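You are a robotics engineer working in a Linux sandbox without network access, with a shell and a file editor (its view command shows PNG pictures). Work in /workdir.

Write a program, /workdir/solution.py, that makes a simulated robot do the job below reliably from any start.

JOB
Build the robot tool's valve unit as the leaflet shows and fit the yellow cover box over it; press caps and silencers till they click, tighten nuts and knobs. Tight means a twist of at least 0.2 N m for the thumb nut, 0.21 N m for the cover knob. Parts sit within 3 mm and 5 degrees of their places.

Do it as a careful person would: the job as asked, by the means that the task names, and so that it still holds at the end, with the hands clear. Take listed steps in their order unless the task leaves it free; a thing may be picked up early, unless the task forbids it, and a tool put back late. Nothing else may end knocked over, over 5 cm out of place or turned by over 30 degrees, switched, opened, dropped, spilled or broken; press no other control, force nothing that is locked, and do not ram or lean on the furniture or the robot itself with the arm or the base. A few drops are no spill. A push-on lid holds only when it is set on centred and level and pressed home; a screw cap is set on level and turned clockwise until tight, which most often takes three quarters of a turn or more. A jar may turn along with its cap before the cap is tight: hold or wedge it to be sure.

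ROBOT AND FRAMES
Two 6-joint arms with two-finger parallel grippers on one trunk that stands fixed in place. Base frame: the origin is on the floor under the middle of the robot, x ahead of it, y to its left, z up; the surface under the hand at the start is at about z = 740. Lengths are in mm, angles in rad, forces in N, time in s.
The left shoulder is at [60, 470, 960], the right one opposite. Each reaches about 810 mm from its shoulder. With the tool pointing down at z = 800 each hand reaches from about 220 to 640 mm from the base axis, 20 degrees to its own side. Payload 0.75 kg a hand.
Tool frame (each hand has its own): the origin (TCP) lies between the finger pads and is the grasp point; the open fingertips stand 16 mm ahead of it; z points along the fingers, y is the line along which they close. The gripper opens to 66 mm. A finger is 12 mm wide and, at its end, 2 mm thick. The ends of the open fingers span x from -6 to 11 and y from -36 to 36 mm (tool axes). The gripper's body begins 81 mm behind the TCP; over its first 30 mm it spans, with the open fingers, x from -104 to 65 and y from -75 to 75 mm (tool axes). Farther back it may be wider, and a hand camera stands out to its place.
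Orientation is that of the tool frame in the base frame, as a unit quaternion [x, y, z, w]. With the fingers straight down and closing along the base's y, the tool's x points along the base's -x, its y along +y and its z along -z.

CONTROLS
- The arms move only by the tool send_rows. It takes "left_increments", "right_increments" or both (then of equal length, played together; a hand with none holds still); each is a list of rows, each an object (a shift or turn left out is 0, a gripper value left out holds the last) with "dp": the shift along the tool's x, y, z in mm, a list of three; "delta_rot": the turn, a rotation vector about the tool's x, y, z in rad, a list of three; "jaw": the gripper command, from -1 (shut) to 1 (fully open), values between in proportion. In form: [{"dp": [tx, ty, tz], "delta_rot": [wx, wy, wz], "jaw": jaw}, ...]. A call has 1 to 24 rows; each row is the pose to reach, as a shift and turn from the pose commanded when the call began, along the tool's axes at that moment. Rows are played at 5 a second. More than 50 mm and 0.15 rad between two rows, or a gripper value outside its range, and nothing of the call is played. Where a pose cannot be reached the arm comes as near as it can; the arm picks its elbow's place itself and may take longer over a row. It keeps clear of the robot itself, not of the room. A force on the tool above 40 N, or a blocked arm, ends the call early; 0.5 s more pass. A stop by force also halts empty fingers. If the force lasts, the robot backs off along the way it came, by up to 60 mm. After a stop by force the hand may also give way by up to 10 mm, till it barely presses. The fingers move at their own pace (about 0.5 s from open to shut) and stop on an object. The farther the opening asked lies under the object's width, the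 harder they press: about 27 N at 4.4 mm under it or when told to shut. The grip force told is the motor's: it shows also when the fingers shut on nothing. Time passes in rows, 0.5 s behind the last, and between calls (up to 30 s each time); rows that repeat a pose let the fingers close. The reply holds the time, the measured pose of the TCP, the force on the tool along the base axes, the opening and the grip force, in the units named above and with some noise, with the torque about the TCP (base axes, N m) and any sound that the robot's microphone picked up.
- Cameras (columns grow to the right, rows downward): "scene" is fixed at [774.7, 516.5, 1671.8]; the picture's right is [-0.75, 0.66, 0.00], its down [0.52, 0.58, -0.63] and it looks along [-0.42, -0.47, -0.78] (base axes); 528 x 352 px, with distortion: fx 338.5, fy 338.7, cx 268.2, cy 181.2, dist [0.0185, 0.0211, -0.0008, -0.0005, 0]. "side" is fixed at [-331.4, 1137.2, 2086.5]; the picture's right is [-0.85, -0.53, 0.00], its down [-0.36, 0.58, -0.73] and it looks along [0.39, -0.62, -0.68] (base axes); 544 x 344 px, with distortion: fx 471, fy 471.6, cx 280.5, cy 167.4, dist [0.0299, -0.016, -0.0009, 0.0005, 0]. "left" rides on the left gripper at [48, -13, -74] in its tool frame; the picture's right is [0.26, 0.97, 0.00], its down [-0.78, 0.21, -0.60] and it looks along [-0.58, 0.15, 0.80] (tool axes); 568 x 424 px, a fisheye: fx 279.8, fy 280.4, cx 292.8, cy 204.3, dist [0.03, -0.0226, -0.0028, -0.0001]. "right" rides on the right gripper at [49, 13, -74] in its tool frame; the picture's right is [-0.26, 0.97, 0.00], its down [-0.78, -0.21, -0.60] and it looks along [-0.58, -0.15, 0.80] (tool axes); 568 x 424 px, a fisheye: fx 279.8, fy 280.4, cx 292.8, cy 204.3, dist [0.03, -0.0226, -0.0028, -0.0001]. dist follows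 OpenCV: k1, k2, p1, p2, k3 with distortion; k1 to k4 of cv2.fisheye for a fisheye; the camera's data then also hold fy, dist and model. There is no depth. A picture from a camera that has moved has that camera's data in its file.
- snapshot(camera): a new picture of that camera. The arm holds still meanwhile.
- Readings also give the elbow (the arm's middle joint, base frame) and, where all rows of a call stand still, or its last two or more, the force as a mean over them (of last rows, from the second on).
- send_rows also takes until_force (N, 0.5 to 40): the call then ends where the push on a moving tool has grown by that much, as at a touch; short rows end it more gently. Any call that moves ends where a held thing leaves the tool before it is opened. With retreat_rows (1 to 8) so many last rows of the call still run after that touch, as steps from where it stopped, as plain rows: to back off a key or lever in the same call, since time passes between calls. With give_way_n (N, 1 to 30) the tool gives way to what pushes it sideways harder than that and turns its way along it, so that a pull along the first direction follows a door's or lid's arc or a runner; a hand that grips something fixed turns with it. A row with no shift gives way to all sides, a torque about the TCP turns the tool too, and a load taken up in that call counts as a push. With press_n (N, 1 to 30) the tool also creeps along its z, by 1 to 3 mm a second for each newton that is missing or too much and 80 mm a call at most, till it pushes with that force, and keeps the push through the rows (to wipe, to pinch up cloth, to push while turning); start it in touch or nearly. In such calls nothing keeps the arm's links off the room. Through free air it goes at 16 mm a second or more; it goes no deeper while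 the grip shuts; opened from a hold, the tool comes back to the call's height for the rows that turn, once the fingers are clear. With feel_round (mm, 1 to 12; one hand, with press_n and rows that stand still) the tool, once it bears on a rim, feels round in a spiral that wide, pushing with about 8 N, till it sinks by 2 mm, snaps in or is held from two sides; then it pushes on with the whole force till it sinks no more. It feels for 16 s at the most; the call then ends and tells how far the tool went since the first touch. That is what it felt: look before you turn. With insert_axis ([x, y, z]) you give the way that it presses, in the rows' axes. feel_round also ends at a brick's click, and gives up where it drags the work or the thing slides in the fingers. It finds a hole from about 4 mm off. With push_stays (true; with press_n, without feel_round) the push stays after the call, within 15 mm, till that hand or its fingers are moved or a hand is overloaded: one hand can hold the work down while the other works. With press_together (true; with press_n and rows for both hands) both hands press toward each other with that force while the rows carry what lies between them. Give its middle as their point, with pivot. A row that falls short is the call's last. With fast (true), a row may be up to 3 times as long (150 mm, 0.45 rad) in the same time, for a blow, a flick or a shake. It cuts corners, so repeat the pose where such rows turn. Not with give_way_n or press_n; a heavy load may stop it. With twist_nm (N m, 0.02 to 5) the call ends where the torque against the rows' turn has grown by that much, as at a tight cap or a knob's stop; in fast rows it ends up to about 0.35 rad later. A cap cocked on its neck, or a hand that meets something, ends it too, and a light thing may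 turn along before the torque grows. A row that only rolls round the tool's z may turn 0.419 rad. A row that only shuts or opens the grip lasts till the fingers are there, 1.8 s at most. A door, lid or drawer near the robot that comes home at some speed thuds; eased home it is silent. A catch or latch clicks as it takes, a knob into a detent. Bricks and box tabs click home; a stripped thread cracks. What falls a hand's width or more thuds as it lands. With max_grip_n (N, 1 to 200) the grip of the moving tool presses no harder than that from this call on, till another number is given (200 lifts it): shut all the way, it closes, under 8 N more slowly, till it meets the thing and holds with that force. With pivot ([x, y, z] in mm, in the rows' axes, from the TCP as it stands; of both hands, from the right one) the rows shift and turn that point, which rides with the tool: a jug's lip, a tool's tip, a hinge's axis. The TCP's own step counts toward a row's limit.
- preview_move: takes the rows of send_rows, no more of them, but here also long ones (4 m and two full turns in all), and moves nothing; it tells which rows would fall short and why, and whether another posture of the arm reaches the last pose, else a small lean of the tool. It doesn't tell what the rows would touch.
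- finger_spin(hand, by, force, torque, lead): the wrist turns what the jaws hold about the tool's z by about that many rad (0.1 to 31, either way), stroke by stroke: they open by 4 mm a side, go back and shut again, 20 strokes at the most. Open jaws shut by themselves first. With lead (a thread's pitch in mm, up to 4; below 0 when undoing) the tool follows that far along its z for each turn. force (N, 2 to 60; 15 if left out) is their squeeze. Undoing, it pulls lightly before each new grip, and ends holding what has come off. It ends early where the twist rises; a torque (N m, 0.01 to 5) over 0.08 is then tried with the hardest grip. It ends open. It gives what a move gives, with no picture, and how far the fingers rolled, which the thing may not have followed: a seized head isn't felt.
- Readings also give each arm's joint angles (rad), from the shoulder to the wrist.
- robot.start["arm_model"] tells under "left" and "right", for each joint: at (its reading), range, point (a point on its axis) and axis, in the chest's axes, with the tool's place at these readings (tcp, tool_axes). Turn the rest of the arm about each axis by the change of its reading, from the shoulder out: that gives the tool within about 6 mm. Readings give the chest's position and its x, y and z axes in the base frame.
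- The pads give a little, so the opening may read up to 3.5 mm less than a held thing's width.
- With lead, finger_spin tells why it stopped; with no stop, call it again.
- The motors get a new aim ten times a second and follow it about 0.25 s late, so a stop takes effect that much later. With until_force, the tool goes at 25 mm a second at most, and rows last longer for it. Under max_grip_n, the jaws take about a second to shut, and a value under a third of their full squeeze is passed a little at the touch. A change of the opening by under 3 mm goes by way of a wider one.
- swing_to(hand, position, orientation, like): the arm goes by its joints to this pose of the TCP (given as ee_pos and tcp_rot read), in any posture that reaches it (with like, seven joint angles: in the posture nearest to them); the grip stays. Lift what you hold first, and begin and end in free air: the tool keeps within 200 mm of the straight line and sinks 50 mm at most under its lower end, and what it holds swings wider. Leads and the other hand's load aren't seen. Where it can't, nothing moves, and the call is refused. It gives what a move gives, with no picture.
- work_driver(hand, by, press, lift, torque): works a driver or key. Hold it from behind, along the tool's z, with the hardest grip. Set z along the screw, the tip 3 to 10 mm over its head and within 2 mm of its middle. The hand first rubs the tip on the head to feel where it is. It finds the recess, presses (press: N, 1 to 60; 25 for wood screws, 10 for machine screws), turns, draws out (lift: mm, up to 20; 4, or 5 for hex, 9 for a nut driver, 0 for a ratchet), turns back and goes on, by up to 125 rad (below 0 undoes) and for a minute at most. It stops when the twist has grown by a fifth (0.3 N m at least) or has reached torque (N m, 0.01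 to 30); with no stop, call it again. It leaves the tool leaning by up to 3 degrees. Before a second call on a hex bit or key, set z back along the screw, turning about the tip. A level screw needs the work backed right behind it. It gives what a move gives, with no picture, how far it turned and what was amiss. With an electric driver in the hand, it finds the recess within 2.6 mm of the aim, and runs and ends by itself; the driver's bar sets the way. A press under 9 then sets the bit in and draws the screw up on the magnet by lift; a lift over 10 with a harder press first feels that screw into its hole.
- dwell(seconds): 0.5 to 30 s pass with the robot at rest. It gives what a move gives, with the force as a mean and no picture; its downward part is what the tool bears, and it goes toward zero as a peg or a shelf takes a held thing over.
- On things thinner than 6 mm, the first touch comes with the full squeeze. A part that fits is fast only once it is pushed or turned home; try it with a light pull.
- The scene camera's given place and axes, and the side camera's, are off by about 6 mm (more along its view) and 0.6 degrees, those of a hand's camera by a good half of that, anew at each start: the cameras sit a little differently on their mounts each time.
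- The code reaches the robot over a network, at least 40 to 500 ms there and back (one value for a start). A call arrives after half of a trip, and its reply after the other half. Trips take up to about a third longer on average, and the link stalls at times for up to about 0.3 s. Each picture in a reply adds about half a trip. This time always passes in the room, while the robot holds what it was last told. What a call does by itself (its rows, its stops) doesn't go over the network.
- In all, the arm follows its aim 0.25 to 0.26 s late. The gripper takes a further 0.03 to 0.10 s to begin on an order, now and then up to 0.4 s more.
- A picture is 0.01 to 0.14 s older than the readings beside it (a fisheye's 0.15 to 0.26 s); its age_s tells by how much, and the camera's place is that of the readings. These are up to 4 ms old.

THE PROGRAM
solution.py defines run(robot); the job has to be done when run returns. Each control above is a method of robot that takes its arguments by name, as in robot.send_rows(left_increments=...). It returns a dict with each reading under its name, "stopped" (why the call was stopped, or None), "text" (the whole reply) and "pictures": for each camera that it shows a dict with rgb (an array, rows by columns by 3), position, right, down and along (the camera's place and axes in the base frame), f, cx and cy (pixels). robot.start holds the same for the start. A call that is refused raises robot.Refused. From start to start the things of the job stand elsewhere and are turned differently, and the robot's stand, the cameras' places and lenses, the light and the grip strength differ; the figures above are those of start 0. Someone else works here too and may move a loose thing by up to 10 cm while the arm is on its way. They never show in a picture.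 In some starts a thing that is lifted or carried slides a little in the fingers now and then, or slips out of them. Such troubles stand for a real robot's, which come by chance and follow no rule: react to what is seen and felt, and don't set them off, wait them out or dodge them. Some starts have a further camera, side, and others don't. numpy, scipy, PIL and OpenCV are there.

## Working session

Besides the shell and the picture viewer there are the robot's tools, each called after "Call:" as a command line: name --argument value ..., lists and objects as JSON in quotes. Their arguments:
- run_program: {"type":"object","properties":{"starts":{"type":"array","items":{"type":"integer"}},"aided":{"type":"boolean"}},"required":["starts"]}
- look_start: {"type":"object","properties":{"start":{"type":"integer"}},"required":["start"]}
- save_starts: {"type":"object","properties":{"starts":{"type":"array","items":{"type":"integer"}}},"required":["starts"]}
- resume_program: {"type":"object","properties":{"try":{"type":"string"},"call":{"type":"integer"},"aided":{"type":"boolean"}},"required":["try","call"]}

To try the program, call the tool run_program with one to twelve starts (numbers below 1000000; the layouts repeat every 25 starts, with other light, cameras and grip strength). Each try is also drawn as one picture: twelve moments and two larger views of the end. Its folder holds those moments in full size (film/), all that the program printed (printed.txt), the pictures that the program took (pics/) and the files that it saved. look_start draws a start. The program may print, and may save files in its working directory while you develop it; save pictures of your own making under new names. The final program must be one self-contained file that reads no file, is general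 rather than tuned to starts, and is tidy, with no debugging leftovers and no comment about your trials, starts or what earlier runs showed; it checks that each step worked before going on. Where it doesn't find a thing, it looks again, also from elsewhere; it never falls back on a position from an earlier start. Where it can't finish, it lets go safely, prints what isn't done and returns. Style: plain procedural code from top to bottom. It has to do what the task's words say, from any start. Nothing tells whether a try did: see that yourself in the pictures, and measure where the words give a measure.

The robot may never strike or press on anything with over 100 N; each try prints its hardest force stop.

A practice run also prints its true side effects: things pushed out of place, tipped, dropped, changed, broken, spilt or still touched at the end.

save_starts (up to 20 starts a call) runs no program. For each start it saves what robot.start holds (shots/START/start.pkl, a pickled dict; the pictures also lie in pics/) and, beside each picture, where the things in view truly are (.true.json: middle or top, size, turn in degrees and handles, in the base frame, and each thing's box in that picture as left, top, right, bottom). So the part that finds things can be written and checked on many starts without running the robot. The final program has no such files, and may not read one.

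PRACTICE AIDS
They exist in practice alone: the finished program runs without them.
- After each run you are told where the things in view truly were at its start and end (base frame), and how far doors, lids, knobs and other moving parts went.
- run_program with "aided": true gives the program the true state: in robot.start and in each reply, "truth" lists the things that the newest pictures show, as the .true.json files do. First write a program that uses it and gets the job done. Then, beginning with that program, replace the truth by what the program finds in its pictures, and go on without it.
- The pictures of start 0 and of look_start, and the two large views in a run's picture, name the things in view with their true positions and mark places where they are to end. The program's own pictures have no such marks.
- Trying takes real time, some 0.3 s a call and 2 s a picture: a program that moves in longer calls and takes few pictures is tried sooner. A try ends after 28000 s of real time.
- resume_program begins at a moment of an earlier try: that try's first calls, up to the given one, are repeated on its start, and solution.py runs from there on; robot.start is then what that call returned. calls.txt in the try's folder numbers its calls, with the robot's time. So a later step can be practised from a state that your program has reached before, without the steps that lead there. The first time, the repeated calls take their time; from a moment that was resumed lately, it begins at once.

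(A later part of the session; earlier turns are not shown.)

```bash
cd /workdir && (ONLY=nut,cover,knob python dev/dry.py 0 1 2 3 4 5 6 7 8 9 10 11 > tmp/d1.txt &  ONLY=nut,cover,knob python dev/dry.py 12 13 14 15 17 18 19 20 21 22 23 24 > tmp/d2.txt; wait); cat tmp/d1.txt tmp/d2.txt | sed 's/| over[^|]*//g' | cut -c1-260
```

```text
0 [383. -50.] |  nut l0>0s315(2.7) |  nut r0>0s300(2.6) | knob r0>0@230,-60(10.2) | knob l8>8s165(4.8) | knob r8>8s315(3.0) elbow 1.15 6s
1 [436.  97.] |  nut l0>0s315(2.5) |  nut l8>8s135(5.5) | knob r8>8@250,70(8.2) | knob l8>8s315(2.7) | knob r35>35s90(10.5) elbow 1.02 10s
2 [383.  51.] |  nut l16>16s330(3.4) |  nut r16>16s195(5.3) | knob l8>8s315(2.7) | knob r8>8s165(4.6) elbow 1.00 7s
3 [428.   0.] |  nut l16>16s225(5.3) |  nut r24>24s210(7.1) | knob r0>0@240,0(8.8) | knob l0>0s300(2.8) | knob r8>8s150(5.0) elbow 1.02 11s
4 [440.   1.] |  nut l0>0s315(2.8) |  nut r30>30s150(8.9) | knob r8>8@300,-20(10.4) | knob l8>8s150(4.6) | knob r8>8s135(5.3) elbow 1.02 10s
5 [433.  50.] |  nut l0>0s300(2.6) |  nut r16>16s150(5.6) | knob r35>35@240,129(11.8) | knob l0>0s315(2.5) | knob r24>24s120(7.5) elbow 1.00 9s
6 [433. 102.] |  nut l8>8s285(3.4) |  nut l16>16s165(5.1) | knob l0>0@250,190(8.3) | knob l0>0s315(2.5) | knob r35>35s90(10.5) elbow 1.11 8s
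7 [ 383. -153.] |  nut r0>0s285(2.7) |  nut r0>0s315(2.3) | knob r0>0s315(2.7) | knob r30>30s300(6.7) elbow 1.19 2s
8 [431. -51.] |  nut l24>24s165(8.8) |  nut r0>0s315(2.5) | knob r27>27@240,0(24.8) | knob l45>45@390,150(17.8) | knob l24>24s120(7.4) | knob r0>0s300(2.9) elbow 1.01 9s
9 [ 437. -101.] |  nut r8>8s150(5.3) |  nut r0>0s315(2.3) | knob r30>30s90(9.9) | knob r35>35s105(13.5) elbow 1.11 10s
10 [430.   1.] |  nut l0>0s300(2.6) |  nut r0>0s300(3.2) | knob r40>40@240,-60(12.8) | knob l8>8s165(4.5) | knob r0>0s300(3.0) elbow 1.02 10s
11 [ 431. -201.] |  nut r0>0s285(2.7) |  nut r16>16s330(3.5) | knob r0>0s300(2.4) | knob r8>8s315(2.9) elbow 1.03 2s
12 [428. 103.] |  nut l0>0s315(2.5) |  nut l0>0s315(2.5) | knob l8>8@239,240(10.6) | knob l8>8s315(2.5) | knob r35>35s90(10.7) elbow 1.05 11s
13 [482. 103.] |  nut l16>16s315(3.6) |  nut r35>35s90(11.0) | knob l41>41@310,229(16.8) | knob l0>0s300(2.3) | knob r45>45s90(12.7) elbow 1.12 10s
14 [430.   1.] |  nut l0>0s300(2.6) |  nut r0>0s300(2.7) | knob l40>40@359,200(13.9) | knob l8>8s150(4.5) | knob r24>24s165(6.4) elbow 1.02 9s
15 [434. -49.] |  nut r0>0@290,-30(8.3) |  nut l0>0s315(2.8) |  nut r16>16s330(4.0) | knob r8>8@250,-110(13.0) | knob l24>24s120(7.6) | knob r8>8s270(5.7) elbow 1.03 12s
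17 [429.  -2.] |  nut r24>24@280,140(9.4) |  nut l0>0s315(2.5) |  nut r40>40@270,-250(11.6) |  nut r0>0s300(2.3) | knob r8>8@240,29(8.6) | knob l0>0s300(2.8) | knob r0>0s300(3.1) elbow 1.03 13s
18 [444. 104.] |  nut l0>0s315(2.5) |  nut l8>8s135(5.7) | knob l30>30@259,250(9.3) | knob l46>46@260,129(19.8) | knob l0>0s300(2.4) | knob l30>30s90(10.2) elbow 1.08 11s
19 [432. 100.] |  nut l24>24s315(4.3) |  nut r24>24s105(8.6) | knob l24>24@240,239(10.0) | knob l40>40@239,120(11.9) | knob l8>8s315(2.4) | knob l30>30s90(10.2) elbow 1.03 14s
20 [380.   0.] |  nut r16>16@230,-60(8.8) |  nut l0>0s315(2.8) |  nut r8>8s315(3.0) | knob l35>35@320,200(10.6) | knob l8>8s300(2.5) | knob r0>0s300(2.6) elbow 1.11 11s
21 [429.  51.] |  nut r0>0@290,-40(7.9) |  nut l0>0s315(2.5) |  nut r8>8s165(5.1) | knob l8>8@350,250(8.4) | knob l8>8s300(2.5) | knob r45>45s60(16.3) elbow 1.01 13s
22 [432. 102.] |  nut l8>8s315(3.1) |  nut r24>24s105(9.5) | knob l24>24@249,240(9.4) | knob l8>8s315(2.5) | knob r35>35s90(10.7) elbow 1.01 9s
23 [434. -98.] |  nut r8>8s135(5.9) |  nut r0>0s315(2.5) | knob r30>30s90(9.9) | knob r8>8s300(2.5) elbow 1.00 7s
24 [434. -50.] |  nut l0>0s315(3.4) |  nut r8>8s315(2.7) | knob r8>8@250,9(13.0) | knob l24>24s120(7.3) | knob r8>8s300(3.0) elbow 1.14 13s
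```

```bash
cd /workdir && sed -n 17,200p src/a_head.py; cut -c1-170 src/c_colours.py; cat src/g_survey.py; cat dev/build.py
```

```text
cv2.setNumThreads(1)

TABLE_Z = 740.0
TABLE_SPAN = np.array([(-225.0, -635), (490, 635)])  # from the fixture
DEG = np.pi / 180
X, Y, Z = np.eye(3)


# ------------------------------------------------------------------ poses (4 x 4 matrices)

def pose(place=(0, 0, 0), turn=(0, 0, 0)):
    """A pose from a position and a rotation vector or matrix."""
    turn = np.asarray(turn, float)
    frame = np.eye(4)
    frame[:3, :3] = turn if turn.ndim == 2 else cv2.Rodrigues(turn)[0]
    frame[:3, 3] = place
    return frame


def spin(axis, angle):
    return pose(turn=axis * angle)


def turns_round(count):
    return np.array([spin(Z, k * 2 * np.pi / count) for k in range(count)])


def inverse(frame):
    return pose(-frame[:3, 3] @ frame[:3, :3], frame[:3, :3].T)


def carry(frame, points):
    return np.asarray(points, float) @ frame[:3, :3].T + frame[:3, 3]


def turn_of(frame):
    return Rotation.from_matrix(frame[:3, :3]).as_rotvec()


def shifted(frame, shift):
    return pose(frame[:3, 3] + shift, frame[:3, :3])


def turned(frame, turn, pivot):
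    """The pose after a turn (rotation vector) about a point."""
    return pose(pivot, turn) @ pose(-np.asarray(pivot, float)) @ frame


def gaps(frames):
    """Shifts and small turns by which poses differ from no move."""
    skew = frames[..., :3, :3] - np.swapaxes(frames[..., :3, :3], -1, -2)
    return np.concatenate([frames[..., :3, 3], skew[..., [2, 0, 1], [1, 2, 0]] / 2], -1)


def length(vector):
    return float(np.linalg.norm(vector))


def unit(vectors):
    return vectors / (np.linalg.norm(vectors, axis=-1, keepdims=True) + 1e-12)


def wrap(angle):
    return (angle + np.pi) % (2 * np.pi) - np.pi


def angle_between(one, other):
    return float(np.arccos(np.clip(unit(one) @ unit(other), -1, 1)))


def about(axis, angles):
    """Rotation matrices about the x (0), y (1) or z (2) axis."""
    one, two = (axis + 1) % 3, (axis + 2) % 3
    turns = np.zeros(np.shape(angles) + (3, 3))
    turns[..., axis, axis] = 1
    turns[..., one, one] = turns[..., two, two] = np.cos(angles)
    turns[..., two, one] = np.sin(angles)
    turns[..., one, two] = -turns[..., two, one]
    return turns


def tool_pose(place, yaw=0.0, tilt=0.0):
    """Fingers down, turned about the vertical, then tilted towards the way the camera faces."""
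    return pose(place, about(2, yaw) @ about(1, -tilt) @ np.diag([-1.0, 1, -1]))


# The paints' colours relative to the table's: paint, weight, middle and spread of (brightness, redness, blueness).
COLOURS = [
    (TABLE, 0.85, (0.06, 0.02, 0.03), (0.14, 0.14, 0.17)),
    (TABLE, 0.15, (-0.35, 0.10, 0.10), (0.25, 0.20, 0.25)),
    (BLACK, 0.40, (-1.29, 0.42, 0.33), (0.32, 0.38, 0.52)),
    (BLACK, 0.28, (-0.62, 1.03, 0.63), (0.21, 0.17, 0.27)),
    (BLACK, 0.27, (-0.85, 0.65, 1.01), (0.23, 0.19, 0.26)),
    (BLACK, 0.05, (-0.80, 1.50, -2.0), (0.35, 0.30, 0.70)),
    (METAL, 1.00, (0.31, 1.10, 0.69), (0.26, 0.24, 0.30)),
    (MIRROR, 0.26, (-0.40, -0.38, 2.28), (0.22, 0.65, 0.38)),
    (MIRROR, 0.37, (-0.17, 0.06, 0.11), (0.16, 0.30, 0.27)),
    (MIRROR, 0.37, (-0.14, 0.75, 0.81), (0.28, 0.28, 0.68)),
    (WHITE, 1.00, (0.52, 1.00, 0.60), (0.18, 0.38, 0.38)),
    (RED, 0.43, (-0.12, 3.59, -2.06), (0.22, 0.18, 0.32)),
    (RED, 0.57, (-0.19, 3.54, -0.31), (0.36, 0.26, 0.42)),
    (ORANGE, 1.00, (-0.38, 2.73, -2.37), (0.33, 0.16, 0.19)),
    (BRASS, 0.74, (-0.22, 2.40, -2.87), (0.38, 0.22, 0.15)),
    (BRASS, 0.26, (-0.14, 1.45, -2.40), (0.71, 0.59, 0.36)),
    (BRASS, 0.05, (0.45, 0.80, -1.50), (0.20, 0.30, 0.90)),
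    (GREEN, 1.00, (-0.41, -2.86, -2.51), (0.36, 0.20, 0.20)),
    (YELLOW, 1.00, (0.08, 2.04, -3.38), (0.24, 0.18, 0.15)),
    (NAVY, 1.00, (-0.33, -1.36, 3.46), (0.24, 0.62, 0.22)),
    (BLUE, 1.00, (-0.14, -2.49, 3.07), (0.30, 0.18, 0.16)),
    (HOLE, 0.50, (-2.00, 0.27, 0.19), (0.80, 0.40, 0.50)),
    (HOLE, 0.50, (-1.41, -2.03, 3.17), (0.28, 0.30, 0.20)),
    (BORE, 0.25, (-1.15, 3.25, -0.40), (0.30, 0.25, 0.35)),
]
COLOUR_LOW, COLOUR_STEP, COLOUR_CELLS = np.float32([-2.4, -3.4, -3.8]), np.float32([0.14, 0.15, 0.15]), (24, 51, 52)
COLOUR_GRID = COLOUR_LOW + COLOUR_STEP * np.indices(COLOUR_CELLS).reshape(3, -1).T

# ------------------------------------------------------------------ finding the fixture

FIXTURE_CENTRE = pose((0, 0, 45))


def guess_fixture(pictures):
    """The fixture's rough place, from where any of the cameras sees blue on the table."""
    grid = np.moveaxis(np.mgrid[200:700:4, -450:450:4, 760:761], 0, -1)[:, :, 0].astype(float)
    seen = np.zeros(grid.shape[:2], np.float32)
    for picture in pictures:
        pixels = project(lens(picture, camera_pose(picture)), grid).astype(np.float32)
        red, green, blue = np.moveaxis(cv2.remap(picture["rgb"], pixels, None, cv2.INTER_LINEAR).astype(float), -1, 0)
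        seen[(blue > 1.25 * red) & (blue > 1.1 * green) & (blue > 40)] = 1
    share = cv2.blur(seen, (67, 51), borderType=cv2.BORDER_CONSTANT)
    return grid[share >= 0.97 * share.max()].mean(0)


def fit_roughly(view, model, frame, around, centre, prior, reach):
    """Like fit, for a model that may lie many pixels off."""
    shift, _ = best_shift(view, model, frame, around, reach)
    pixel = project(view, carry(frame, centre))
    aimed = turned(frame, np.cross(rays(view, pixel), rays(view, pixel + shift)), view["pose"][:3, 3])
    return fit(view, model, aimed, around, prior, (12, 7, 3.5, 2), frame)


def sight_fingers(job, view):
    """Learns how the camera sits on the hand from the fingers' outlines."""
    arm = job[view["hand"]]
    model, tool = own_fingers(job, view)
    centre = pose(carry(inverse(tool), view["pose"][:3, 3]))
    prior = leeway(tool @ centre, 4.0, 0.5 * DEG)
    best = dict(share=0.0)
    for start in itertools.product((0, -3, 3), (0,), (0, -3, 3)):
        found = fit_roughly(view, model, tool @ pose(start), [], (0, 0, -15), prior, 24)
        best = max(best, found, key=lambda each: each["share"])
        if best["share"] > 0.75:
            break
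    say("fingers", best["share"], best["count"], gaps(inverse(tool @ centre) @ best["pose"] @ centre))  # DEV
    if best["share"] > 0.6:
        arm["finger_sights"].append(sighting(best, view, centre, (0.5, 0.15 * DEG)))


def sight_fixture(job, view):
    """Adds the fixture, as this picture shows it, to the calibration; returns whether it was found."""
    arm = job[view["hand"]]
    found = fit_roughly(view, FIXTURE, job["fixture"], [own_fingers(job, view)], (0, 0, 30),
                        leeway(job["fixture"] @ FIXTURE_CENTRE, 25, 4 * DEG), 21 if arm["sights"] else 54)
    say("fixture", found["share"], found["count"], gaps(inverse(job["fixture"] @ FIXTURE_CENTRE) @ found["pose"] @ FIXTURE_CENTRE) / [1, 1, 1, DEG, DEG, DEG])  # DEV
    if found["share"] < 0.55 or found["count"] < 200:
        return False
    arm["sights"].append(sighting(found, view, FIXTURE_CENTRE, (0.25, 0.05 * DEG)))
    calibrate(job)
    return True


def aimed_at(arm, target, distance, yaw, tilt, slant=0.3):
    """The tool pose that shows a point at a distance, slant rad from the tool's z, in the clear above the fingers."""
    turn = tool_pose((0, 0, 0), yaw, tilt)
    eye = arm["mount"][:3, 3]
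    way = Z * np.cos(slant) - unit(eye * (1, 1, 0)) * np.sin(slant)
    return shifted(turn, target - carry(turn, eye + distance * way))


def bearing(arm, point):
    """The direction from the shoulder to a point."""
    out = point - SHOULDER[arm["hand"]]
    return np.arctan2(out[1], out[0])


def calibration_tour(job, arm):
    """Looks at the fixture from several sides, since only that shows the offsets of the joints."""
    views = []
    for yaw, tilt, distance in ((0, -8, 370), (20, 0, 320), (90, -5, 290), (100, 20, 300), (20, 30, 320), (-60, 15, 290)):
        middle = carry(job["fixture"], (0, 0, 40))
        goal = aimed_at(arm, middle, distance, bearing(arm, middle) + SIDE[arm["hand"]] * yaw * DEG, tilt * DEG, 0.27)
        if travel(job, arm, within_reach(arm, goal, 0.06)):
            views.append(look(job, arm))
            if len(arm["finger_sights"]) < 2:
                sight_fingers(job, views[-1])
            sight_fixture(job, views[-1])
    return views


SURVEY = dict(left=((110, 190), (110, 460), (-40, 520), (-40, 280), (-190, 150), (-190, 420)),
              right=((110, -110), (90, -350), (-190, -350), (-190, -100)))


def survey_tour(job, arm, yaw=0.0):
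    """Pictures of this arm's half of the table."""
    views = []
    for offset in SURVEY[arm["hand"]]:
        x, y = np.maximum(job["fixture"][:2, 3] + offset, (235, -np.inf))
        if travel(job, arm, within_reach(arm, tool_pose((x, y, 1010), yaw)), OPEN):
            views.append(look(job, arm))
            if not job["parts"] and in_picture(views[-1], project(views[-1], job["fixture"][:3, 3]), 20):
                sight_fixture(job, views[-1])
    return views


def survey_again(job, turn):
    """Pictures of the whole table, with the hands turned aside."""
    return [view for hand in HANDS for view in survey_tour(job, job[hand], -SIDE[hand] * turn)]


def views_round(job, place, distance):
    """Pictures of a place from up to three sides, taken by the nearer arm."""
    arm = job[min(HANDS, key=lambda hand: length(place - SHOULDER[hand]))]
    heights, views = height_map(scene_of(job)), []
    for yaw in (0, -45, 45):
        goals = [aimed_at(arm, place, farther * distance, bearing(arm, place) + yaw * DEG, tilt * DEG)
                 for farther in (1, 1.25, 1.6) for tilt in (8, 20, -8, 35, -25, 50)]
        goals = np.array(goals + [within_reach(arm, goal, 0.06) for goal in goals[::6]])
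        goals = goals[(slack(arm, goals) > 0.05) & (hand_room(arm, heights, goals, OPEN) == MARGINS[-1])]
        if any(travel(job, arm, goal, OPEN) for goal in goals[:2]):
            views.append(look(job, arm))
    return views


def placed_anew(job, views):
    """The views with their cameras where the latest calibration puts them."""
    for view in views:
        arm = job[view["hand"]]
        view.update(pose=tool_of(arm, view["joints"]) @ mount_of(arm), span=table_span(job))
    return views
import sys,glob,re
final='final' in sys.argv
out=''
for f in sorted(glob.glob('/workdir/src/[a-z]_*.py')):
    if final and 'z_dev' in f: continue
    s=open(f).read()
    if final: s=''.join(l for l in s.splitlines(True) if not l.rstrip().endswith('# DEV'))
    out+=('\n\n' if out else '')+s.strip('\n')+'\n'
if final: out=re.sub(r',\n\s+\)',')',out)
open('/workdir/solution.py','w').write(out); compile(out,'solution.py','exec'); print(len(out.splitlines()),'lines')
```

Call:
run_program --starts '[758,759,760,761,762,763,764,765,766,768,769,771]'

```text
start 758: the program ran to its end; ended at 1763 s after 833 calls; force stops 1, the hardest at 51 N; side effects: none; picture: runs/040_start758/film.png
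truly, at the start (base frame, mm): air valve middle [419.0, 134.0, 774.0], turned 121.0 degrees; solenoid coil middle [288.0, 248.0, 752.0], turned -69.0 degrees; air valve middle [617.0, -63.0, 774.0], turned 84.0 degrees; solenoid coil middle [610.0, 94.0, 752.0], turned -95.0 degrees; air valve middle [734.0, 311.0, 774.0], turned 15.0 degrees; solenoid coil middle [302.0, 309.0, 752.0], turned -35.0 degrees; blanking block middle [362.0, 253.0, 758.0], turned 117.0 degrees; clamp bar middle [292.0, 122.0, 756.0], turned -108.0 degrees; yellow cover middle [525.0, -433.0, 815.0], turned -165.0 degrees; coil cap middle [636.0, 166.0, 746.0], turned 123.0 degrees; coil cap middle [447.0, 363.0, 746.0], turned 118.0 degrees; coil cap middle [358.0, 135.0, 746.0], turned 54.0 degrees; thumb nut middle [270.0, -166.0, 747.0], turned 56.0 degrees; exhaust silencer middle [431.0, 207.0, 759.0], turned 141.0 degrees; cover knob middle [611.0, 4.0, 749.0], turned -126.0 degrees; thumb nut middle [556.0, -224.0, 747.0], turned 176.0 degrees
truly, at the end (base frame, mm): air valve middle [432.0, -2.0, 814.0], turned -90.0 degrees; solenoid coil middle [445.0, -3.0, 828.0], turned -38.0 degrees; air valve middle [432.0, -98.0, 814.0], turned -90.0 degrees; solenoid coil middle [446.0, -98.0, 828.0], turned -126.0 degrees; air valve middle [432.0, -34.0, 814.0], turned -90.0 degrees; solenoid coil middle [445.0, -34.0, 828.0], turned -36.0 degrees; blanking block middle [432.0, -66.0, 798.0], turned -90.0 degrees; clamp bar middle [416.0, -51.0, 820.0], turned -91.0 degrees; yellow cover middle [446.0, -52.0, 827.0], turned -90.0 degrees; coil cap middle [445.0, -98.0, 846.0], turned 94.0 degrees; coil cap middle [445.0, -2.0, 846.0], turned 88.0 degrees; coil cap middle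 [445.0, -34.0, 846.0], turned 39.0 degrees; thumb nut middle [416.0, 26.0, 831.0], turned 95.0 degrees; exhaust silencer middle [483.0, -18.0, 797.0], turned 126.0 degrees; cover knob middle [475.0, 45.0, 869.0], turned -138.0 degrees; thumb nut middle [416.0, -126.0, 831.0], turned -22.0 degrees
The valve unit is built and covered.

start 759: the program ran to its end; ended at 2009 s after 945 calls; force stops 1, the hardest at 40 N; side effects: none; picture: runs/040_start759/film.png
truly, at the start (base frame, mm): air valve middle [253.0, 340.0, 774.0], turned 114.0 degrees; solenoid coil middle [416.0, 134.0, 752.0], turned 13.0 degrees; air valve middle [440.0, 197.0, 774.0], turned 15.0 degrees; solenoid coil middle [436.0, 414.0, 752.0], turned -164.0 degrees; air valve middle [429.0, 100.0, 751.0], turned -62.0 degrees; solenoid coil middle [603.0, 36.0, 752.0], turned 86.0 degrees; blanking block middle [378.0, 213.0, 758.0], turned 47.0 degrees; clamp bar middle [285.0, 90.0, 756.0], turned -103.0 degrees; yellow cover middle [421.0, -468.0, 815.0], turned 34.0 degrees; coil cap middle [331.0, 350.0, 746.0], turned -135.0 degrees; coil cap middle [625.0, 103.0, 746.0], turned 112.0 degrees; coil cap middle [585.0, -31.0, 746.0], turned -14.0 degrees; thumb nut middle [297.0, -102.0, 747.0], turned -30.0 degrees; exhaust silencer middle [618.0, 261.0, 759.0], turned 159.0 degrees; cover knob middle [630.0, -88.0, 749.0], turned 64.0 degrees; thumb nut middle [330.0, -307.0, 747.0], turned 127.0 degrees
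truly, at the end (base frame, mm): air valve middle [432.0, -148.0, 814.0], turned -90.0 degrees; solenoid coil middle [445.0, -52.0, 828.0], turned 23.0 degrees; air valve middle [432.0, -84.0, 814.0], turned -90.0 degrees; air valve middle [432.0, -52.0, 814.0], turned -90.0 degrees; solenoid coil middle [445.0, -149.0, 828.0], turned 70.0 degrees; blanking block middle [432.0, -116.0, 798.0], turned 90.0 degrees; clamp bar middle [416.0, -100.0, 820.0], turned -90.0 degrees; yellow cover middle [443.0, -102.0, 827.0], turned -90.0 degrees; coil cap middle [445.0, -52.0, 846.0], turned -121.0 degrees; coil cap middle [445.0, -84.0, 846.0], turned 82.0 degrees; coil cap middle [445.0, -148.0, 846.0], turned -45.0 degrees; thumb nut middle [416.0, -176.0, 831.0], turned 102.0 degrees; exhaust silencer middle [483.0, -132.0, 797.0], turned 69.0 degrees; cover knob middle [475.0, -195.0, 869.0], turned -121.0 degrees; thumb nut middle [416.0, -24.0, 831.0], turned -180.0 degrees; exhaust silencer middle [483.0, -68.0, 797.0], turned -10.0 degrees
The valve unit is built and covered.

start 760: the program ran to its end; ended at 1650 s after 777 calls; force stops 0; side effects: none; picture: runs/040_start760/film.png
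truly, at the start (base frame, mm): air valve middle [600.0, 73.0, 774.0], turned -128.0 degrees; solenoid coil middle [379.0, 305.0, 752.0], turned -82.0 degrees; air valve middle [494.0, 538.0, 774.0], turned -76.0 degrees; solenoid coil middle [677.0, 230.0, 752.0], turned -117.0 degrees; air valve middle [343.0, 440.0, 774.0], turned 178.0 degrees; solenoid coil middle [615.0, 187.0, 752.0], turned 47.0 degrees; blanking block middle [396.0, 204.0, 758.0], turned 28.0 degrees; clamp bar middle [259.0, 249.0, 756.0], turned -99.0 degrees; yellow cover middle [419.0, -333.0, 815.0], turned 3.0 degrees; coil cap middle [334.0, 333.0, 746.0], turned 34.0 degrees; coil cap middle [309.0, 150.0, 746.0], turned 76.0 degrees; coil cap middle [230.0, 86.0, 746.0], turned -37.0 degrees; thumb nut middle [580.0, -204.0, 747.0], turned -170.0 degrees; exhaust silencer middle [565.0, 101.0, 749.0], turned 108.0 degrees; cover knob middle [315.0, -176.0, 749.0], turned -130.0 degrees; thumb nut middle [282.0, -51.0, 747.0], turned -63.0 degrees
truly, at the end (base frame, mm): air valve middle [432.0, -48.0, 814.0], turned -90.0 degrees; solenoid coil middle [446.0, 48.0, 828.0], turned -98.0 degrees; air valve middle [432.0, 16.0, 814.0], turned -90.0 degrees; solenoid coil middle [446.0, -48.0, 828.0], turned -162.0 degrees; air valve middle [432.0, 48.0, 814.0], turned -89.0 degrees; solenoid coil middle [445.0, 16.0, 828.0], turned -7.0 degrees; blanking block middle [432.0, -16.0, 798.0], turned 90.0 degrees; clamp bar middle [417.0, -1.0, 820.0], turned 90.0 degrees; yellow cover middle [444.0, -1.0, 827.0], turned -90.0 degrees; coil cap middle [445.0, 16.0, 846.0], turned 4.0 degrees; coil cap middle [445.0, 48.0, 846.0], turned 77.0 degrees; coil cap middle [445.0, -48.0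, 846.0], turned -159.0 degrees; thumb nut middle [416.0, -76.0, 831.0], turned 0.0 degrees; exhaust silencer middle [483.0, -32.0, 797.0], turned 135.0 degrees; cover knob middle [475.0, -95.0, 869.0], turned -146.0 degrees; thumb nut middle [416.0, 76.0, 831.0], turned -68.0 degrees
The valve unit is built and covered.

start 761: the program ran to its end; ended at 1624 s after 776 calls; force stops 1, the hardest at 40 N; side effects: none; picture: runs/040_start761/film.png
truly, at the start (base frame, mm): air valve middle [354.0, -22.0, 774.0], turned -68.0 degrees; solenoid coil middle [438.0, 1.0, 752.0], turned -142.0 degrees; air valve middle [465.0, 203.0, 774.0], turned -164.0 degrees; solenoid coil middle [442.0, 107.0, 752.0], turned 99.0 degrees; air valve middle [677.0, 198.0, 774.0], turned 34.0 degrees; solenoid coil middle [352.0, 212.0, 752.0], turned 178.0 degrees; blanking block middle [606.0, 59.0, 758.0], turned -180.0 degrees; clamp bar middle [251.0, 72.0, 756.0], turned -102.0 degrees; yellow cover middle [565.0, -523.0, 815.0], turned -173.0 degrees; coil cap middle [334.0, 106.0, 746.0], turned -44.0 degrees; coil cap middle [327.0, 160.0, 746.0], turned 36.0 degrees; coil cap middle [639.0, -83.0, 746.0], turned 145.0 degrees; thumb nut middle [598.0, -142.0, 747.0], turned -146.0 degrees; exhaust silencer middle [400.0, 247.0, 759.0], turned -110.0 degrees; cover knob middle [273.0, -161.0, 749.0], turned 64.0 degrees; thumb nut middle [567.0, -284.0, 747.0], turned -89.0 degrees
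truly, at the end (base frame, mm): air valve middle [432.0, -152.0, 814.0], turned -90.0 degrees; solenoid coil middle [445.0, -152.0, 828.0], turned -100.0 degrees; air valve middle [432.0, -185.0, 814.0], turned -90.0 degrees; solenoid coil middle [445.0, -184.0, 828.0], turned 97.0 degrees; air valve middle [432.0, -248.0, 814.0], turned -90.0 degrees; solenoid coil middle [444.0, -248.0, 828.0], turned 119.0 degrees; blanking block middle [432.0, -216.0, 798.0], turned 90.0 degrees; clamp bar middle [416.0, -200.0, 820.0], turned -90.0 degrees; yellow cover middle [445.0, -200.0, 827.0], turned -90.0 degrees; coil cap middle [445.0, -152.0, 846.0], turned -59.0 degrees; coil cap middle [445.0, -185.0, 846.0], turned 20.0 degrees; coil cap middle [445.0, -248.0, 846.0], turned 176.0 degrees; thumb nut middle [416.0, -276.0, 831.0], turned 133.0 degrees; exhaust silencer middle [483.0, -232.0, 797.0], turned -170.0 degrees; cover knob middle [475.0, -105.0, 869.0], turned 156.0 degrees; thumb nut middle [416.0, -124.0, 831.0], turned -89.0 degrees
The valve unit is built and covered.

start 762: the program ran to its end; ended at 1638 s after 820 calls; force stops 0; side effects: none; picture: runs/040_start762/film.png
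truly, at the start (base frame, mm): air valve middle [352.0, 563.0, 774.0], turned 82.0 degrees; solenoid coil middle [717.0, 498.0, 752.0], turned -147.0 degrees; air valve middle [621.0, 426.0, 774.0], turned -166.0 degrees; solenoid coil middle [370.0, 458.0, 752.0], turned 142.0 degrees; air valve middle [605.0, 234.0, 774.0], turned 77.0 degrees; solenoid coil middle [297.0, 305.0, 752.0], turned 89.0 degrees; blanking block middle [625.0, 29.0, 758.0], turned 151.0 degrees; clamp bar middle [237.0, 371.0, 756.0], turned -89.0 degrees; yellow cover middle [412.0, -227.0, 815.0], turned 104.0 degrees; coil cap middle [414.0, 301.0, 746.0], turned -45.0 degrees; coil cap middle [274.0, 80.0, 746.0], turned 141.0 degrees; coil cap middle [428.0, 498.0, 746.0], turned -58.0 degrees; thumb nut middle [279.0, -12.0, 747.0], turned 112.0 degrees; exhaust silencer middle [438.0, 351.0, 749.0], turned -81.0 degrees; cover knob middle [549.0, -202.0, 749.0], turned 26.0 degrees; thumb nut middle [273.0, 129.0, 747.0], turned -113.0 degrees
truly, at the end (base frame, mm): air valve middle [432.0, 148.0, 814.0], turned -90.0 degrees; solenoid coil middle [445.0, 52.0, 828.0], turned -142.0 degrees; air valve middle [432.0, 116.0, 814.0], turned -90.0 degrees; solenoid coil middle [445.0, 148.0, 828.0], turned 97.0 degrees; air valve middle [432.0, 52.0, 814.0], turned -90.0 degrees; solenoid coil middle [446.0, 116.0, 828.0], turned 54.0 degrees; blanking block middle [432.0, 84.0, 798.0], turned 90.0 degrees; clamp bar middle [417.0, 100.0, 820.0], turned -90.0 degrees; yellow cover middle [444.0, 101.0, 827.0], turned -90.0 degrees; coil cap middle [445.0, 148.0, 846.0], turned -59.0 degrees; coil cap middle [445.0, 52.0, 846.0], turned -144.0 degrees; coil cap middle [445.0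, 116.0, 846.0], turned -122.0 degrees; thumb nut middle [416.0, 176.0, 831.0], turned -138.0 degrees; exhaust silencer middle [483.0, 68.0, 797.0], turned 45.0 degrees; cover knob middle [475.0, 5.0, 869.0], turned 37.0 degrees; thumb nut middle [416.0, 24.0, 831.0], turned 17.0 degrees
The valve unit is built and covered.

start 763: the program ran to its end; ended at 1494 s after 752 calls; force stops 1, the hardest at 40 N; side effects: none; picture: runs/040_start763/film.png
truly, at the start (base frame, mm): air valve middle [692.0, 478.0, 774.0], turned 8.0 degrees; solenoid coil middle [450.0, 456.0, 752.0], turned 101.0 degrees; air valve middle [643.0, 140.0, 774.0], turned 104.0 degrees; solenoid coil middle [452.0, 381.0, 752.0], turned 28.0 degrees; air valve middle [289.0, 236.0, 774.0], turned 11.0 degrees; solenoid coil middle [316.0, 153.0, 752.0], turned -173.0 degrees; blanking block middle [658.0, 284.0, 758.0], turned 146.0 degrees; clamp bar middle [341.0, 383.0, 756.0], turned -90.0 degrees; yellow cover middle [494.0, -295.0, 815.0], turned -176.0 degrees; coil cap middle [389.0, 443.0, 746.0], turned -73.0 degrees; coil cap middle [302.0, 295.0, 746.0], turned -100.0 degrees; coil cap middle [648.0, 412.0, 746.0], turned 72.0 degrees; thumb nut middle [371.0, -77.0, 747.0], turned -154.0 degrees; exhaust silencer middle [663.0, 221.0, 759.0], turned -137.0 degrees; cover knob middle [619.0, -77.0, 749.0], turned 142.0 degrees; thumb nut middle [486.0, -164.0, 747.0], turned -70.0 degrees
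truly, at the end (base frame, mm): air valve middle [482.0, 116.0, 814.0], turned -90.0 degrees; solenoid coil middle [496.0, 148.0, 828.0], turned 56.0 degrees; air valve middle [482.0, 52.0, 814.0], turned -90.0 degrees; solenoid coil middle [496.0, 116.0, 828.0], turned -32.0 degrees; air valve middle [482.0, 148.0, 814.0], turned -90.0 degrees; solenoid coil middle [495.0, 52.0, 828.0], turned 172.0 degrees; blanking block middle [482.0, 84.0, 798.0], turned 90.0 degrees; clamp bar middle [467.0, 100.0, 820.0], turned -90.0 degrees; yellow cover middle [494.0, 100.0, 827.0], turned -90.0 degrees; coil cap middle [495.0, 148.0, 846.0], turned -102.0 degrees; coil cap middle [495.0, 52.0, 846.0], turned -70.0 degrees; coil cap middle [495.0, 116.0, 846.0], turned 11.0 degrees; thumb nut middle [466.0, 176.0, 831.0], turned 176.0 degrees; exhaust silencer middle [533.0, 68.0, 797.0], turned -153.0 degrees; cover knob middle [525.0, 195.0, 869.0], turned -16.0 degrees; thumb nut middle [466.0, 24.0, 831.0], turned 27.0 degrees
Not done: knob

start 764: the program ran to its end; ended at 1560 s after 774 calls; force stops 1, the hardest at 40 N; side effects: none; picture: runs/040_start764/film.png
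truly, at the start (base frame, mm): air valve middle [491.0, 484.0, 774.0], turned 141.0 degrees; solenoid coil middle [376.0, 335.0, 752.0], turned -40.0 degrees; air valve middle [255.0, 417.0, 774.0], turned -158.0 degrees; solenoid coil middle [306.0, 419.0, 752.0], turned -78.0 degrees; air valve middle [638.0, 232.0, 774.0], turned -24.0 degrees; solenoid coil middle [366.0, 423.0, 752.0], turned -32.0 degrees; blanking block middle [413.0, 218.0, 758.0], turned -52.0 degrees; clamp bar middle [277.0, 264.0, 756.0], turned -80.0 degrees; yellow cover middle [464.0, -409.0, 815.0], turned -34.0 degrees; coil cap middle [353.0, 180.0, 746.0], turned 133.0 degrees; coil cap middle [445.0, 294.0, 746.0], turned -40.0 degrees; coil cap middle [568.0, 127.0, 746.0], turned 64.0 degrees; thumb nut middle [290.0, 53.0, 747.0], turned 112.0 degrees; exhaust silencer middle [555.0, 497.0, 759.0], turned -173.0 degrees; cover knob middle [577.0, -120.0, 749.0], turned 110.0 degrees; thumb nut middle [330.0, -252.0, 747.0], turned 170.0 degrees
truly, at the end (base frame, mm): air valve middle [432.0, 16.0, 814.0], turned -89.0 degrees; solenoid coil middle [446.0, 16.0, 828.0], turned -70.0 degrees; air valve middle [432.0, 48.0, 814.0], turned -90.0 degrees; solenoid coil middle [445.0, 48.0, 828.0], turned -112.0 degrees; air valve middle [432.0, -48.0, 814.0], turned -90.0 degrees; solenoid coil middle [445.0, -49.0, 828.0], turned -40.0 degrees; blanking block middle [432.0, -16.0, 798.0], turned -90.0 degrees; clamp bar middle [416.0, -1.0, 820.0], turned 90.0 degrees; yellow cover middle [444.0, -1.0, 827.0], turned -90.0 degrees; coil cap middle [445.0, 48.0, 846.0], turned 132.0 degrees; coil cap middle [445.0, 16.0, 846.0], turned -71.0 degrees; coil cap middle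 [445.0, -48.0, 846.0], turned 49.0 degrees; thumb nut middle [416.0, 76.0, 831.0], turned 78.0 degrees; exhaust silencer middle [483.0, 32.0, 797.0], turned 172.0 degrees; cover knob middle [475.0, -95.0, 869.0], turned 114.0 degrees; exhaust silencer middle [483.0, -32.0, 797.0], turned -4.0 degrees
The valve unit is built and covered.

start 765: the program ran to its end; ended at 1995 s after 858 calls; force stops 1, the hardest at 40 N; side effects: none; picture: runs/040_start765/film.png
truly, at the start (base frame, mm): air valve middle [682.0, 407.0, 774.0], turned 75.0 degrees; solenoid coil middle [541.0, 459.0, 752.0], turned -65.0 degrees; air valve middle [407.0, 236.0, 774.0], turned -101.0 degrees; solenoid coil middle [235.0, -49.0, 752.0], turned -160.0 degrees; air valve middle [436.0, 148.0, 774.0], turned -20.0 degrees; solenoid coil middle [731.0, 197.0, 752.0], turned 130.0 degrees; blanking block middle [345.0, 367.0, 758.0], turned -110.0 degrees; clamp bar middle [250.0, 213.0, 756.0], turned -84.0 degrees; yellow cover middle [481.0, -463.0, 815.0], turned -110.0 degrees; coil cap middle [298.0, -81.0, 746.0], turned -59.0 degrees; coil cap middle [572.0, 75.0, 746.0], turned 155.0 degrees; coil cap middle [584.0, -77.0, 746.0], turned -8.0 degrees; thumb nut middle [620.0, -176.0, 747.0], turned 156.0 degrees; exhaust silencer middle [316.0, 80.0, 759.0], turned -132.0 degrees; cover knob middle [466.0, -238.0, 749.0], turned 95.0 degrees; thumb nut middle [381.0, -281.0, 747.0], turned 87.0 degrees
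truly, at the end (base frame, mm): air valve middle [432.0, -98.0, 814.0], turned -89.0 degrees; solenoid coil middle [445.0, -2.0, 828.0], turned -114.0 degrees; air valve middle [432.0, -2.0, 814.0], turned -90.0 degrees; solenoid coil middle [445.0, -34.0, 828.0], turned 93.0 degrees; air valve middle [432.0, -34.0, 814.0], turned -90.0 degrees; solenoid coil middle [445.0, -98.0, 828.0], turned 86.0 degrees; blanking block middle [432.0, -66.0, 798.0], turned -90.0 degrees; clamp bar middle [416.0, -50.0, 820.0], turned -90.0 degrees; yellow cover middle [446.0, -51.0, 827.0], turned -90.0 degrees; coil cap middle [445.0, -2.0, 846.0], turned -44.0 degrees; coil cap middle [445.0, -34.0, 846.0], turned 156.0 degrees; coil cap middle [445.0, -98.0, 846.0], turned 7.0 degrees; thumb nut middle [416.0, -126.0, 831.0], turned -88.0 degrees; exhaust silencer middle [483.0, -18.0, 797.0], turned -162.0 degrees; cover knob middle [475.0, 45.0, 869.0], turned -82.0 degrees; thumb nut middle [416.0, 26.0, 831.0], turned 151.0 degrees
The valve unit is built and covered.

start 766: the program ran to its end; ended at 1659 s after 831 calls; force stops 1, the hardest at 40 N; side effects: none; picture: runs/040_start766/film.png
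truly, at the start (base frame, mm): air valve middle [365.0, 357.0, 774.0], turned -180.0 degrees; solenoid coil middle [243.0, 401.0, 752.0], turned -101.0 degrees; air valve middle [595.0, 103.0, 774.0], turned 97.0 degrees; solenoid coil middle [319.0, 450.0, 752.0], turned -131.0 degrees; air valve middle [644.0, 305.0, 774.0], turned 11.0 degrees; solenoid coil middle [265.0, 117.0, 752.0], turned -90.0 degrees; blanking block middle [417.0, 278.0, 758.0], turned -157.0 degrees; clamp bar middle [283.0, 264.0, 756.0], turned -100.0 degrees; yellow cover middle [504.0, -454.0, 815.0], turned 128.0 degrees; coil cap middle [448.0, 193.0, 746.0], turned 131.0 degrees; coil cap middle [401.0, 432.0, 746.0], turned 5.0 degrees; coil cap middle [233.0, 1.0, 746.0], turned 177.0 degrees; thumb nut middle [439.0, -230.0, 747.0], turned -141.0 degrees; exhaust silencer middle [604.0, 250.0, 759.0], turned 20.0 degrees; cover knob middle [597.0, 34.0, 749.0], turned 158.0 degrees; thumb nut middle [342.0, -193.0, 747.0], turned 171.0 degrees
truly, at the end (base frame, mm): air valve middle [432.0, 48.0, 814.0], turned -90.0 degrees; solenoid coil middle [445.0, -49.0, 828.0], turned -40.0 degrees; air valve middle [432.0, -48.0, 814.0], turned -90.0 degrees; solenoid coil middle [446.0, 16.0, 828.0], turned -144.0 degrees; air valve middle [432.0, 16.0, 814.0], turned -90.0 degrees; blanking block middle [432.0, -16.0, 798.0], turned 89.0 degrees; clamp bar middle [415.0, -1.0, 820.0], turned 90.0 degrees; yellow cover middle [445.0, -1.0, 827.0], turned -90.0 degrees; coil cap middle [445.0, 48.0, 846.0], turned 115.0 degrees; coil cap middle [445.0, 16.0, 846.0], turned -39.0 degrees; exhaust silencer middle [483.0, -32.0, 797.0], turned 4.0 degrees; cover knob middle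 [475.0, 95.0, 869.0], turned 97.0 degrees; thumb nut middle [416.0, -76.0, 831.0], turned 153.0 degrees; exhaust silencer middle [483.0, 32.0, 797.0], turned -86.0 degrees; cover knob middle [475.0, -95.0, 869.0], turned -92.0 degrees; bar rest middle [283.0, 264.0, 746.0], turned -100.0 degrees
The valve unit is built and covered.

start 768: the program ran to its end; ended at 2069 s after 931 calls; force stops 0; side effects: none; picture: runs/040_start768/film.png
truly, at the start (base frame, mm): air valve middle [498.0, 580.0, 751.0], turned 113.0 degrees; solenoid coil middle [417.0, 511.0, 752.0], turned -24.0 degrees; air valve middle [417.0, 302.0, 774.0], turned 97.0 degrees; solenoid coil middle [428.0, 362.0, 752.0], turned 106.0 degrees; air valve middle [648.0, 274.0, 774.0], turned 161.0 degrees; solenoid coil middle [403.0, 426.0, 752.0], turned -13.0 degrees; blanking block middle [686.0, 415.0, 758.0], turned -157.0 degrees; clamp bar middle [329.0, 351.0, 756.0], turned -92.0 degrees; yellow cover middle [437.0, -313.0, 815.0], turned -134.0 degrees; coil cap middle [640.0, 331.0, 746.0], turned 81.0 degrees; coil cap middle [234.0, 277.0, 746.0], turned -161.0 degrees; coil cap middle [619.0, 140.0, 746.0], turned 72.0 degrees; thumb nut middle [271.0, 216.0, 747.0], turned 68.0 degrees; exhaust silencer middle [562.0, 49.0, 759.0], turned -171.0 degrees; cover knob middle [366.0, -121.0, 749.0], turned -24.0 degrees; thumb nut middle [236.0, 155.0, 747.0], turned -91.0 degrees
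truly, at the end (base frame, mm): air valve middle [432.0, 52.0, 814.0], turned -90.0 degrees; solenoid coil middle [445.0, 52.0, 828.0], turned -23.0 degrees; air valve middle [432.0, 148.0, 814.0], turned -90.0 degrees; solenoid coil middle [446.0, 148.0, 828.0], turned 75.0 degrees; air valve middle [432.0, 116.0, 814.0], turned -90.0 degrees; solenoid coil middle [446.0, 116.0, 828.0], turned -72.0 degrees; blanking block middle [432.0, 84.0, 798.0], turned 90.0 degrees; clamp bar middle [417.0, 99.0, 820.0], turned 90.0 degrees; yellow cover middle [444.0, 100.0, 827.0], turned -90.0 degrees; coil cap middle [445.0, 116.0, 846.0], turned 36.0 degrees; coil cap middle [445.0, 148.0, 846.0], turned -160.0 degrees; coil cap middle [445.0, 52.0, 846.0], turned 56.0 degrees; thumb nut middle [416.0, 176.0, 831.0], turned -177.0 degrees; exhaust silencer middle [483.0, 68.0, 797.0], turned -171.0 degrees; cover knob middle [475.0, 195.0, 869.0], turned 84.0 degrees; thumb nut middle [416.0, 24.0, 831.0], turned 39.0 degrees
The valve unit is built and covered.

start 769: the program ran to its end; ended at 1952 s after 944 calls; force stops 1, the hardest at 40 N; side effects: none; picture: runs/040_start769/film.png
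truly, at the start (base frame, mm): air valve middle [611.0, 201.0, 774.0], turned -65.0 degrees; solenoid coil middle [513.0, 591.0, 752.0], turned 13.0 degrees; air valve middle [310.0, 454.0, 774.0], turned -87.0 degrees; solenoid coil middle [611.0, 263.0, 752.0], turned -24.0 degrees; air valve middle [619.0, 484.0, 774.0], turned -36.0 degrees; solenoid coil middle [431.0, 370.0, 752.0], turned -127.0 degrees; blanking block middle [651.0, 354.0, 758.0], turned -93.0 degrees; clamp bar middle [324.0, 339.0, 756.0], turned -106.0 degrees; yellow cover middle [610.0, -314.0, 815.0], turned 61.0 degrees; coil cap middle [364.0, 488.0, 746.0], turned 75.0 degrees; coil cap middle [418.0, 480.0, 746.0], turned -92.0 degrees; coil cap middle [237.0, -13.0, 746.0], turned 154.0 degrees; thumb nut middle [302.0, -123.0, 747.0], turned 13.0 degrees; exhaust silencer middle [399.0, 533.0, 759.0], turned 47.0 degrees; cover knob middle [575.0, 89.0, 749.0], turned -163.0 degrees; thumb nut middle [512.0, -85.0, 747.0], turned -73.0 degrees
truly, at the end (base frame, mm): air valve middle [432.0, 52.0, 814.0], turned -90.0 degrees; solenoid coil middle [445.0, 116.0, 828.0], turned -62.0 degrees; air valve middle [432.0, 116.0, 814.0], turned -91.0 degrees; solenoid coil middle [445.0, 52.0, 828.0], turned 6.0 degrees; air valve middle [432.0, 148.0, 814.0], turned -90.0 degrees; solenoid coil middle [445.0, 148.0, 828.0], turned -157.0 degrees; blanking block middle [432.0, 84.0, 798.0], turned 90.0 degrees; clamp bar middle [416.0, 101.0, 820.0], turned 90.0 degrees; yellow cover middle [443.0, 101.0, 827.0], turned -90.0 degrees; coil cap middle [445.0, 116.0, 846.0], turned 31.0 degrees; coil cap middle [445.0, 148.0, 846.0], turned -137.0 degrees; coil cap middle [445.0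, 52.0, 846.0], turned -86.0 degrees; thumb nut middle [416.0, 176.0, 831.0], turned 9.0 degrees; exhaust silencer middle [483.0, 132.0, 797.0], turned 1.0 degrees; cover knob middle [475.0, 195.0, 869.0], turned -145.0 degrees; exhaust silencer middle [483.0, 68.0, 797.0], turned -140.0 degrees
The valve unit is built and covered.

start 771: the program ran to its end; ended at 1686 s after 893 calls; force stops 0; side effects: none; picture: runs/040_start771/film.png
truly, at the start (base frame, mm): air valve middle [608.0, 272.0, 774.0], turned 166.0 degrees; solenoid coil middle [410.0, 454.0, 752.0], turned -65.0 degrees; air valve middle [591.0, 113.0, 774.0], turned 178.0 degrees; solenoid coil middle [306.0, 458.0, 752.0], turned 171.0 degrees; air valve middle [431.0, 240.0, 774.0], turned 134.0 degrees; solenoid coil middle [358.0, 251.0, 752.0], turned 32.0 degrees; blanking block middle [501.0, 585.0, 758.0], turned -155.0 degrees; clamp bar middle [286.0, 296.0, 756.0], turned -107.0 degrees; yellow cover middle [447.0, -350.0, 815.0], turned 117.0 degrees; coil cap middle [682.0, 412.0, 746.0], turned 110.0 degrees; coil cap middle [453.0, 340.0, 746.0], turned 175.0 degrees; coil cap middle [256.0, 146.0, 746.0], turned -60.0 degrees; thumb nut middle [403.0, -143.0, 747.0], turned -10.0 degrees; exhaust silencer middle [283.0, 73.0, 759.0], turned -172.0 degrees; cover knob middle [266.0, 0.0, 749.0], turned 113.0 degrees; thumb nut middle [521.0, -159.0, 747.0], turned -73.0 degrees
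truly, at the end (base frame, mm): air valve middle [432.0, 2.0, 814.0], turned -90.0 degrees; solenoid coil middle [446.0, 65.0, 828.0], turned -141.0 degrees; air valve middle [432.0, 66.0, 814.0], turned -90.0 degrees; solenoid coil middle [445.0, 2.0, 828.0], turned -84.0 degrees; air valve middle [432.0, 97.0, 814.0], turned -90.0 degrees; solenoid coil middle [445.0, 98.0, 828.0], turned 31.0 degrees; blanking block middle [432.0, 34.0, 798.0], turned 90.0 degrees; clamp bar middle [416.0, 50.0, 820.0], turned 90.0 degrees; yellow cover middle [444.0, 50.0, 827.0], turned -90.0 degrees; coil cap middle [445.0, 2.0, 846.0], turned 64.0 degrees; coil cap middle [445.0, 98.0, 846.0], turned 146.0 degrees; coil cap middle [445.0, 66.0, 846.0], turned -89.0 degrees; thumb nut middle [416.0, -26.0, 831.0], turned 91.0 degrees; exhaust silencer middle [483.0, 82.0, 797.0], turned -172.0 degrees; cover knob middle [475.0, 145.0, 869.0], turned -118.0 degrees; thumb nut middle [416.0, 126.0, 831.0], turned 73.0 degrees
The valve unit is built and covered.
```

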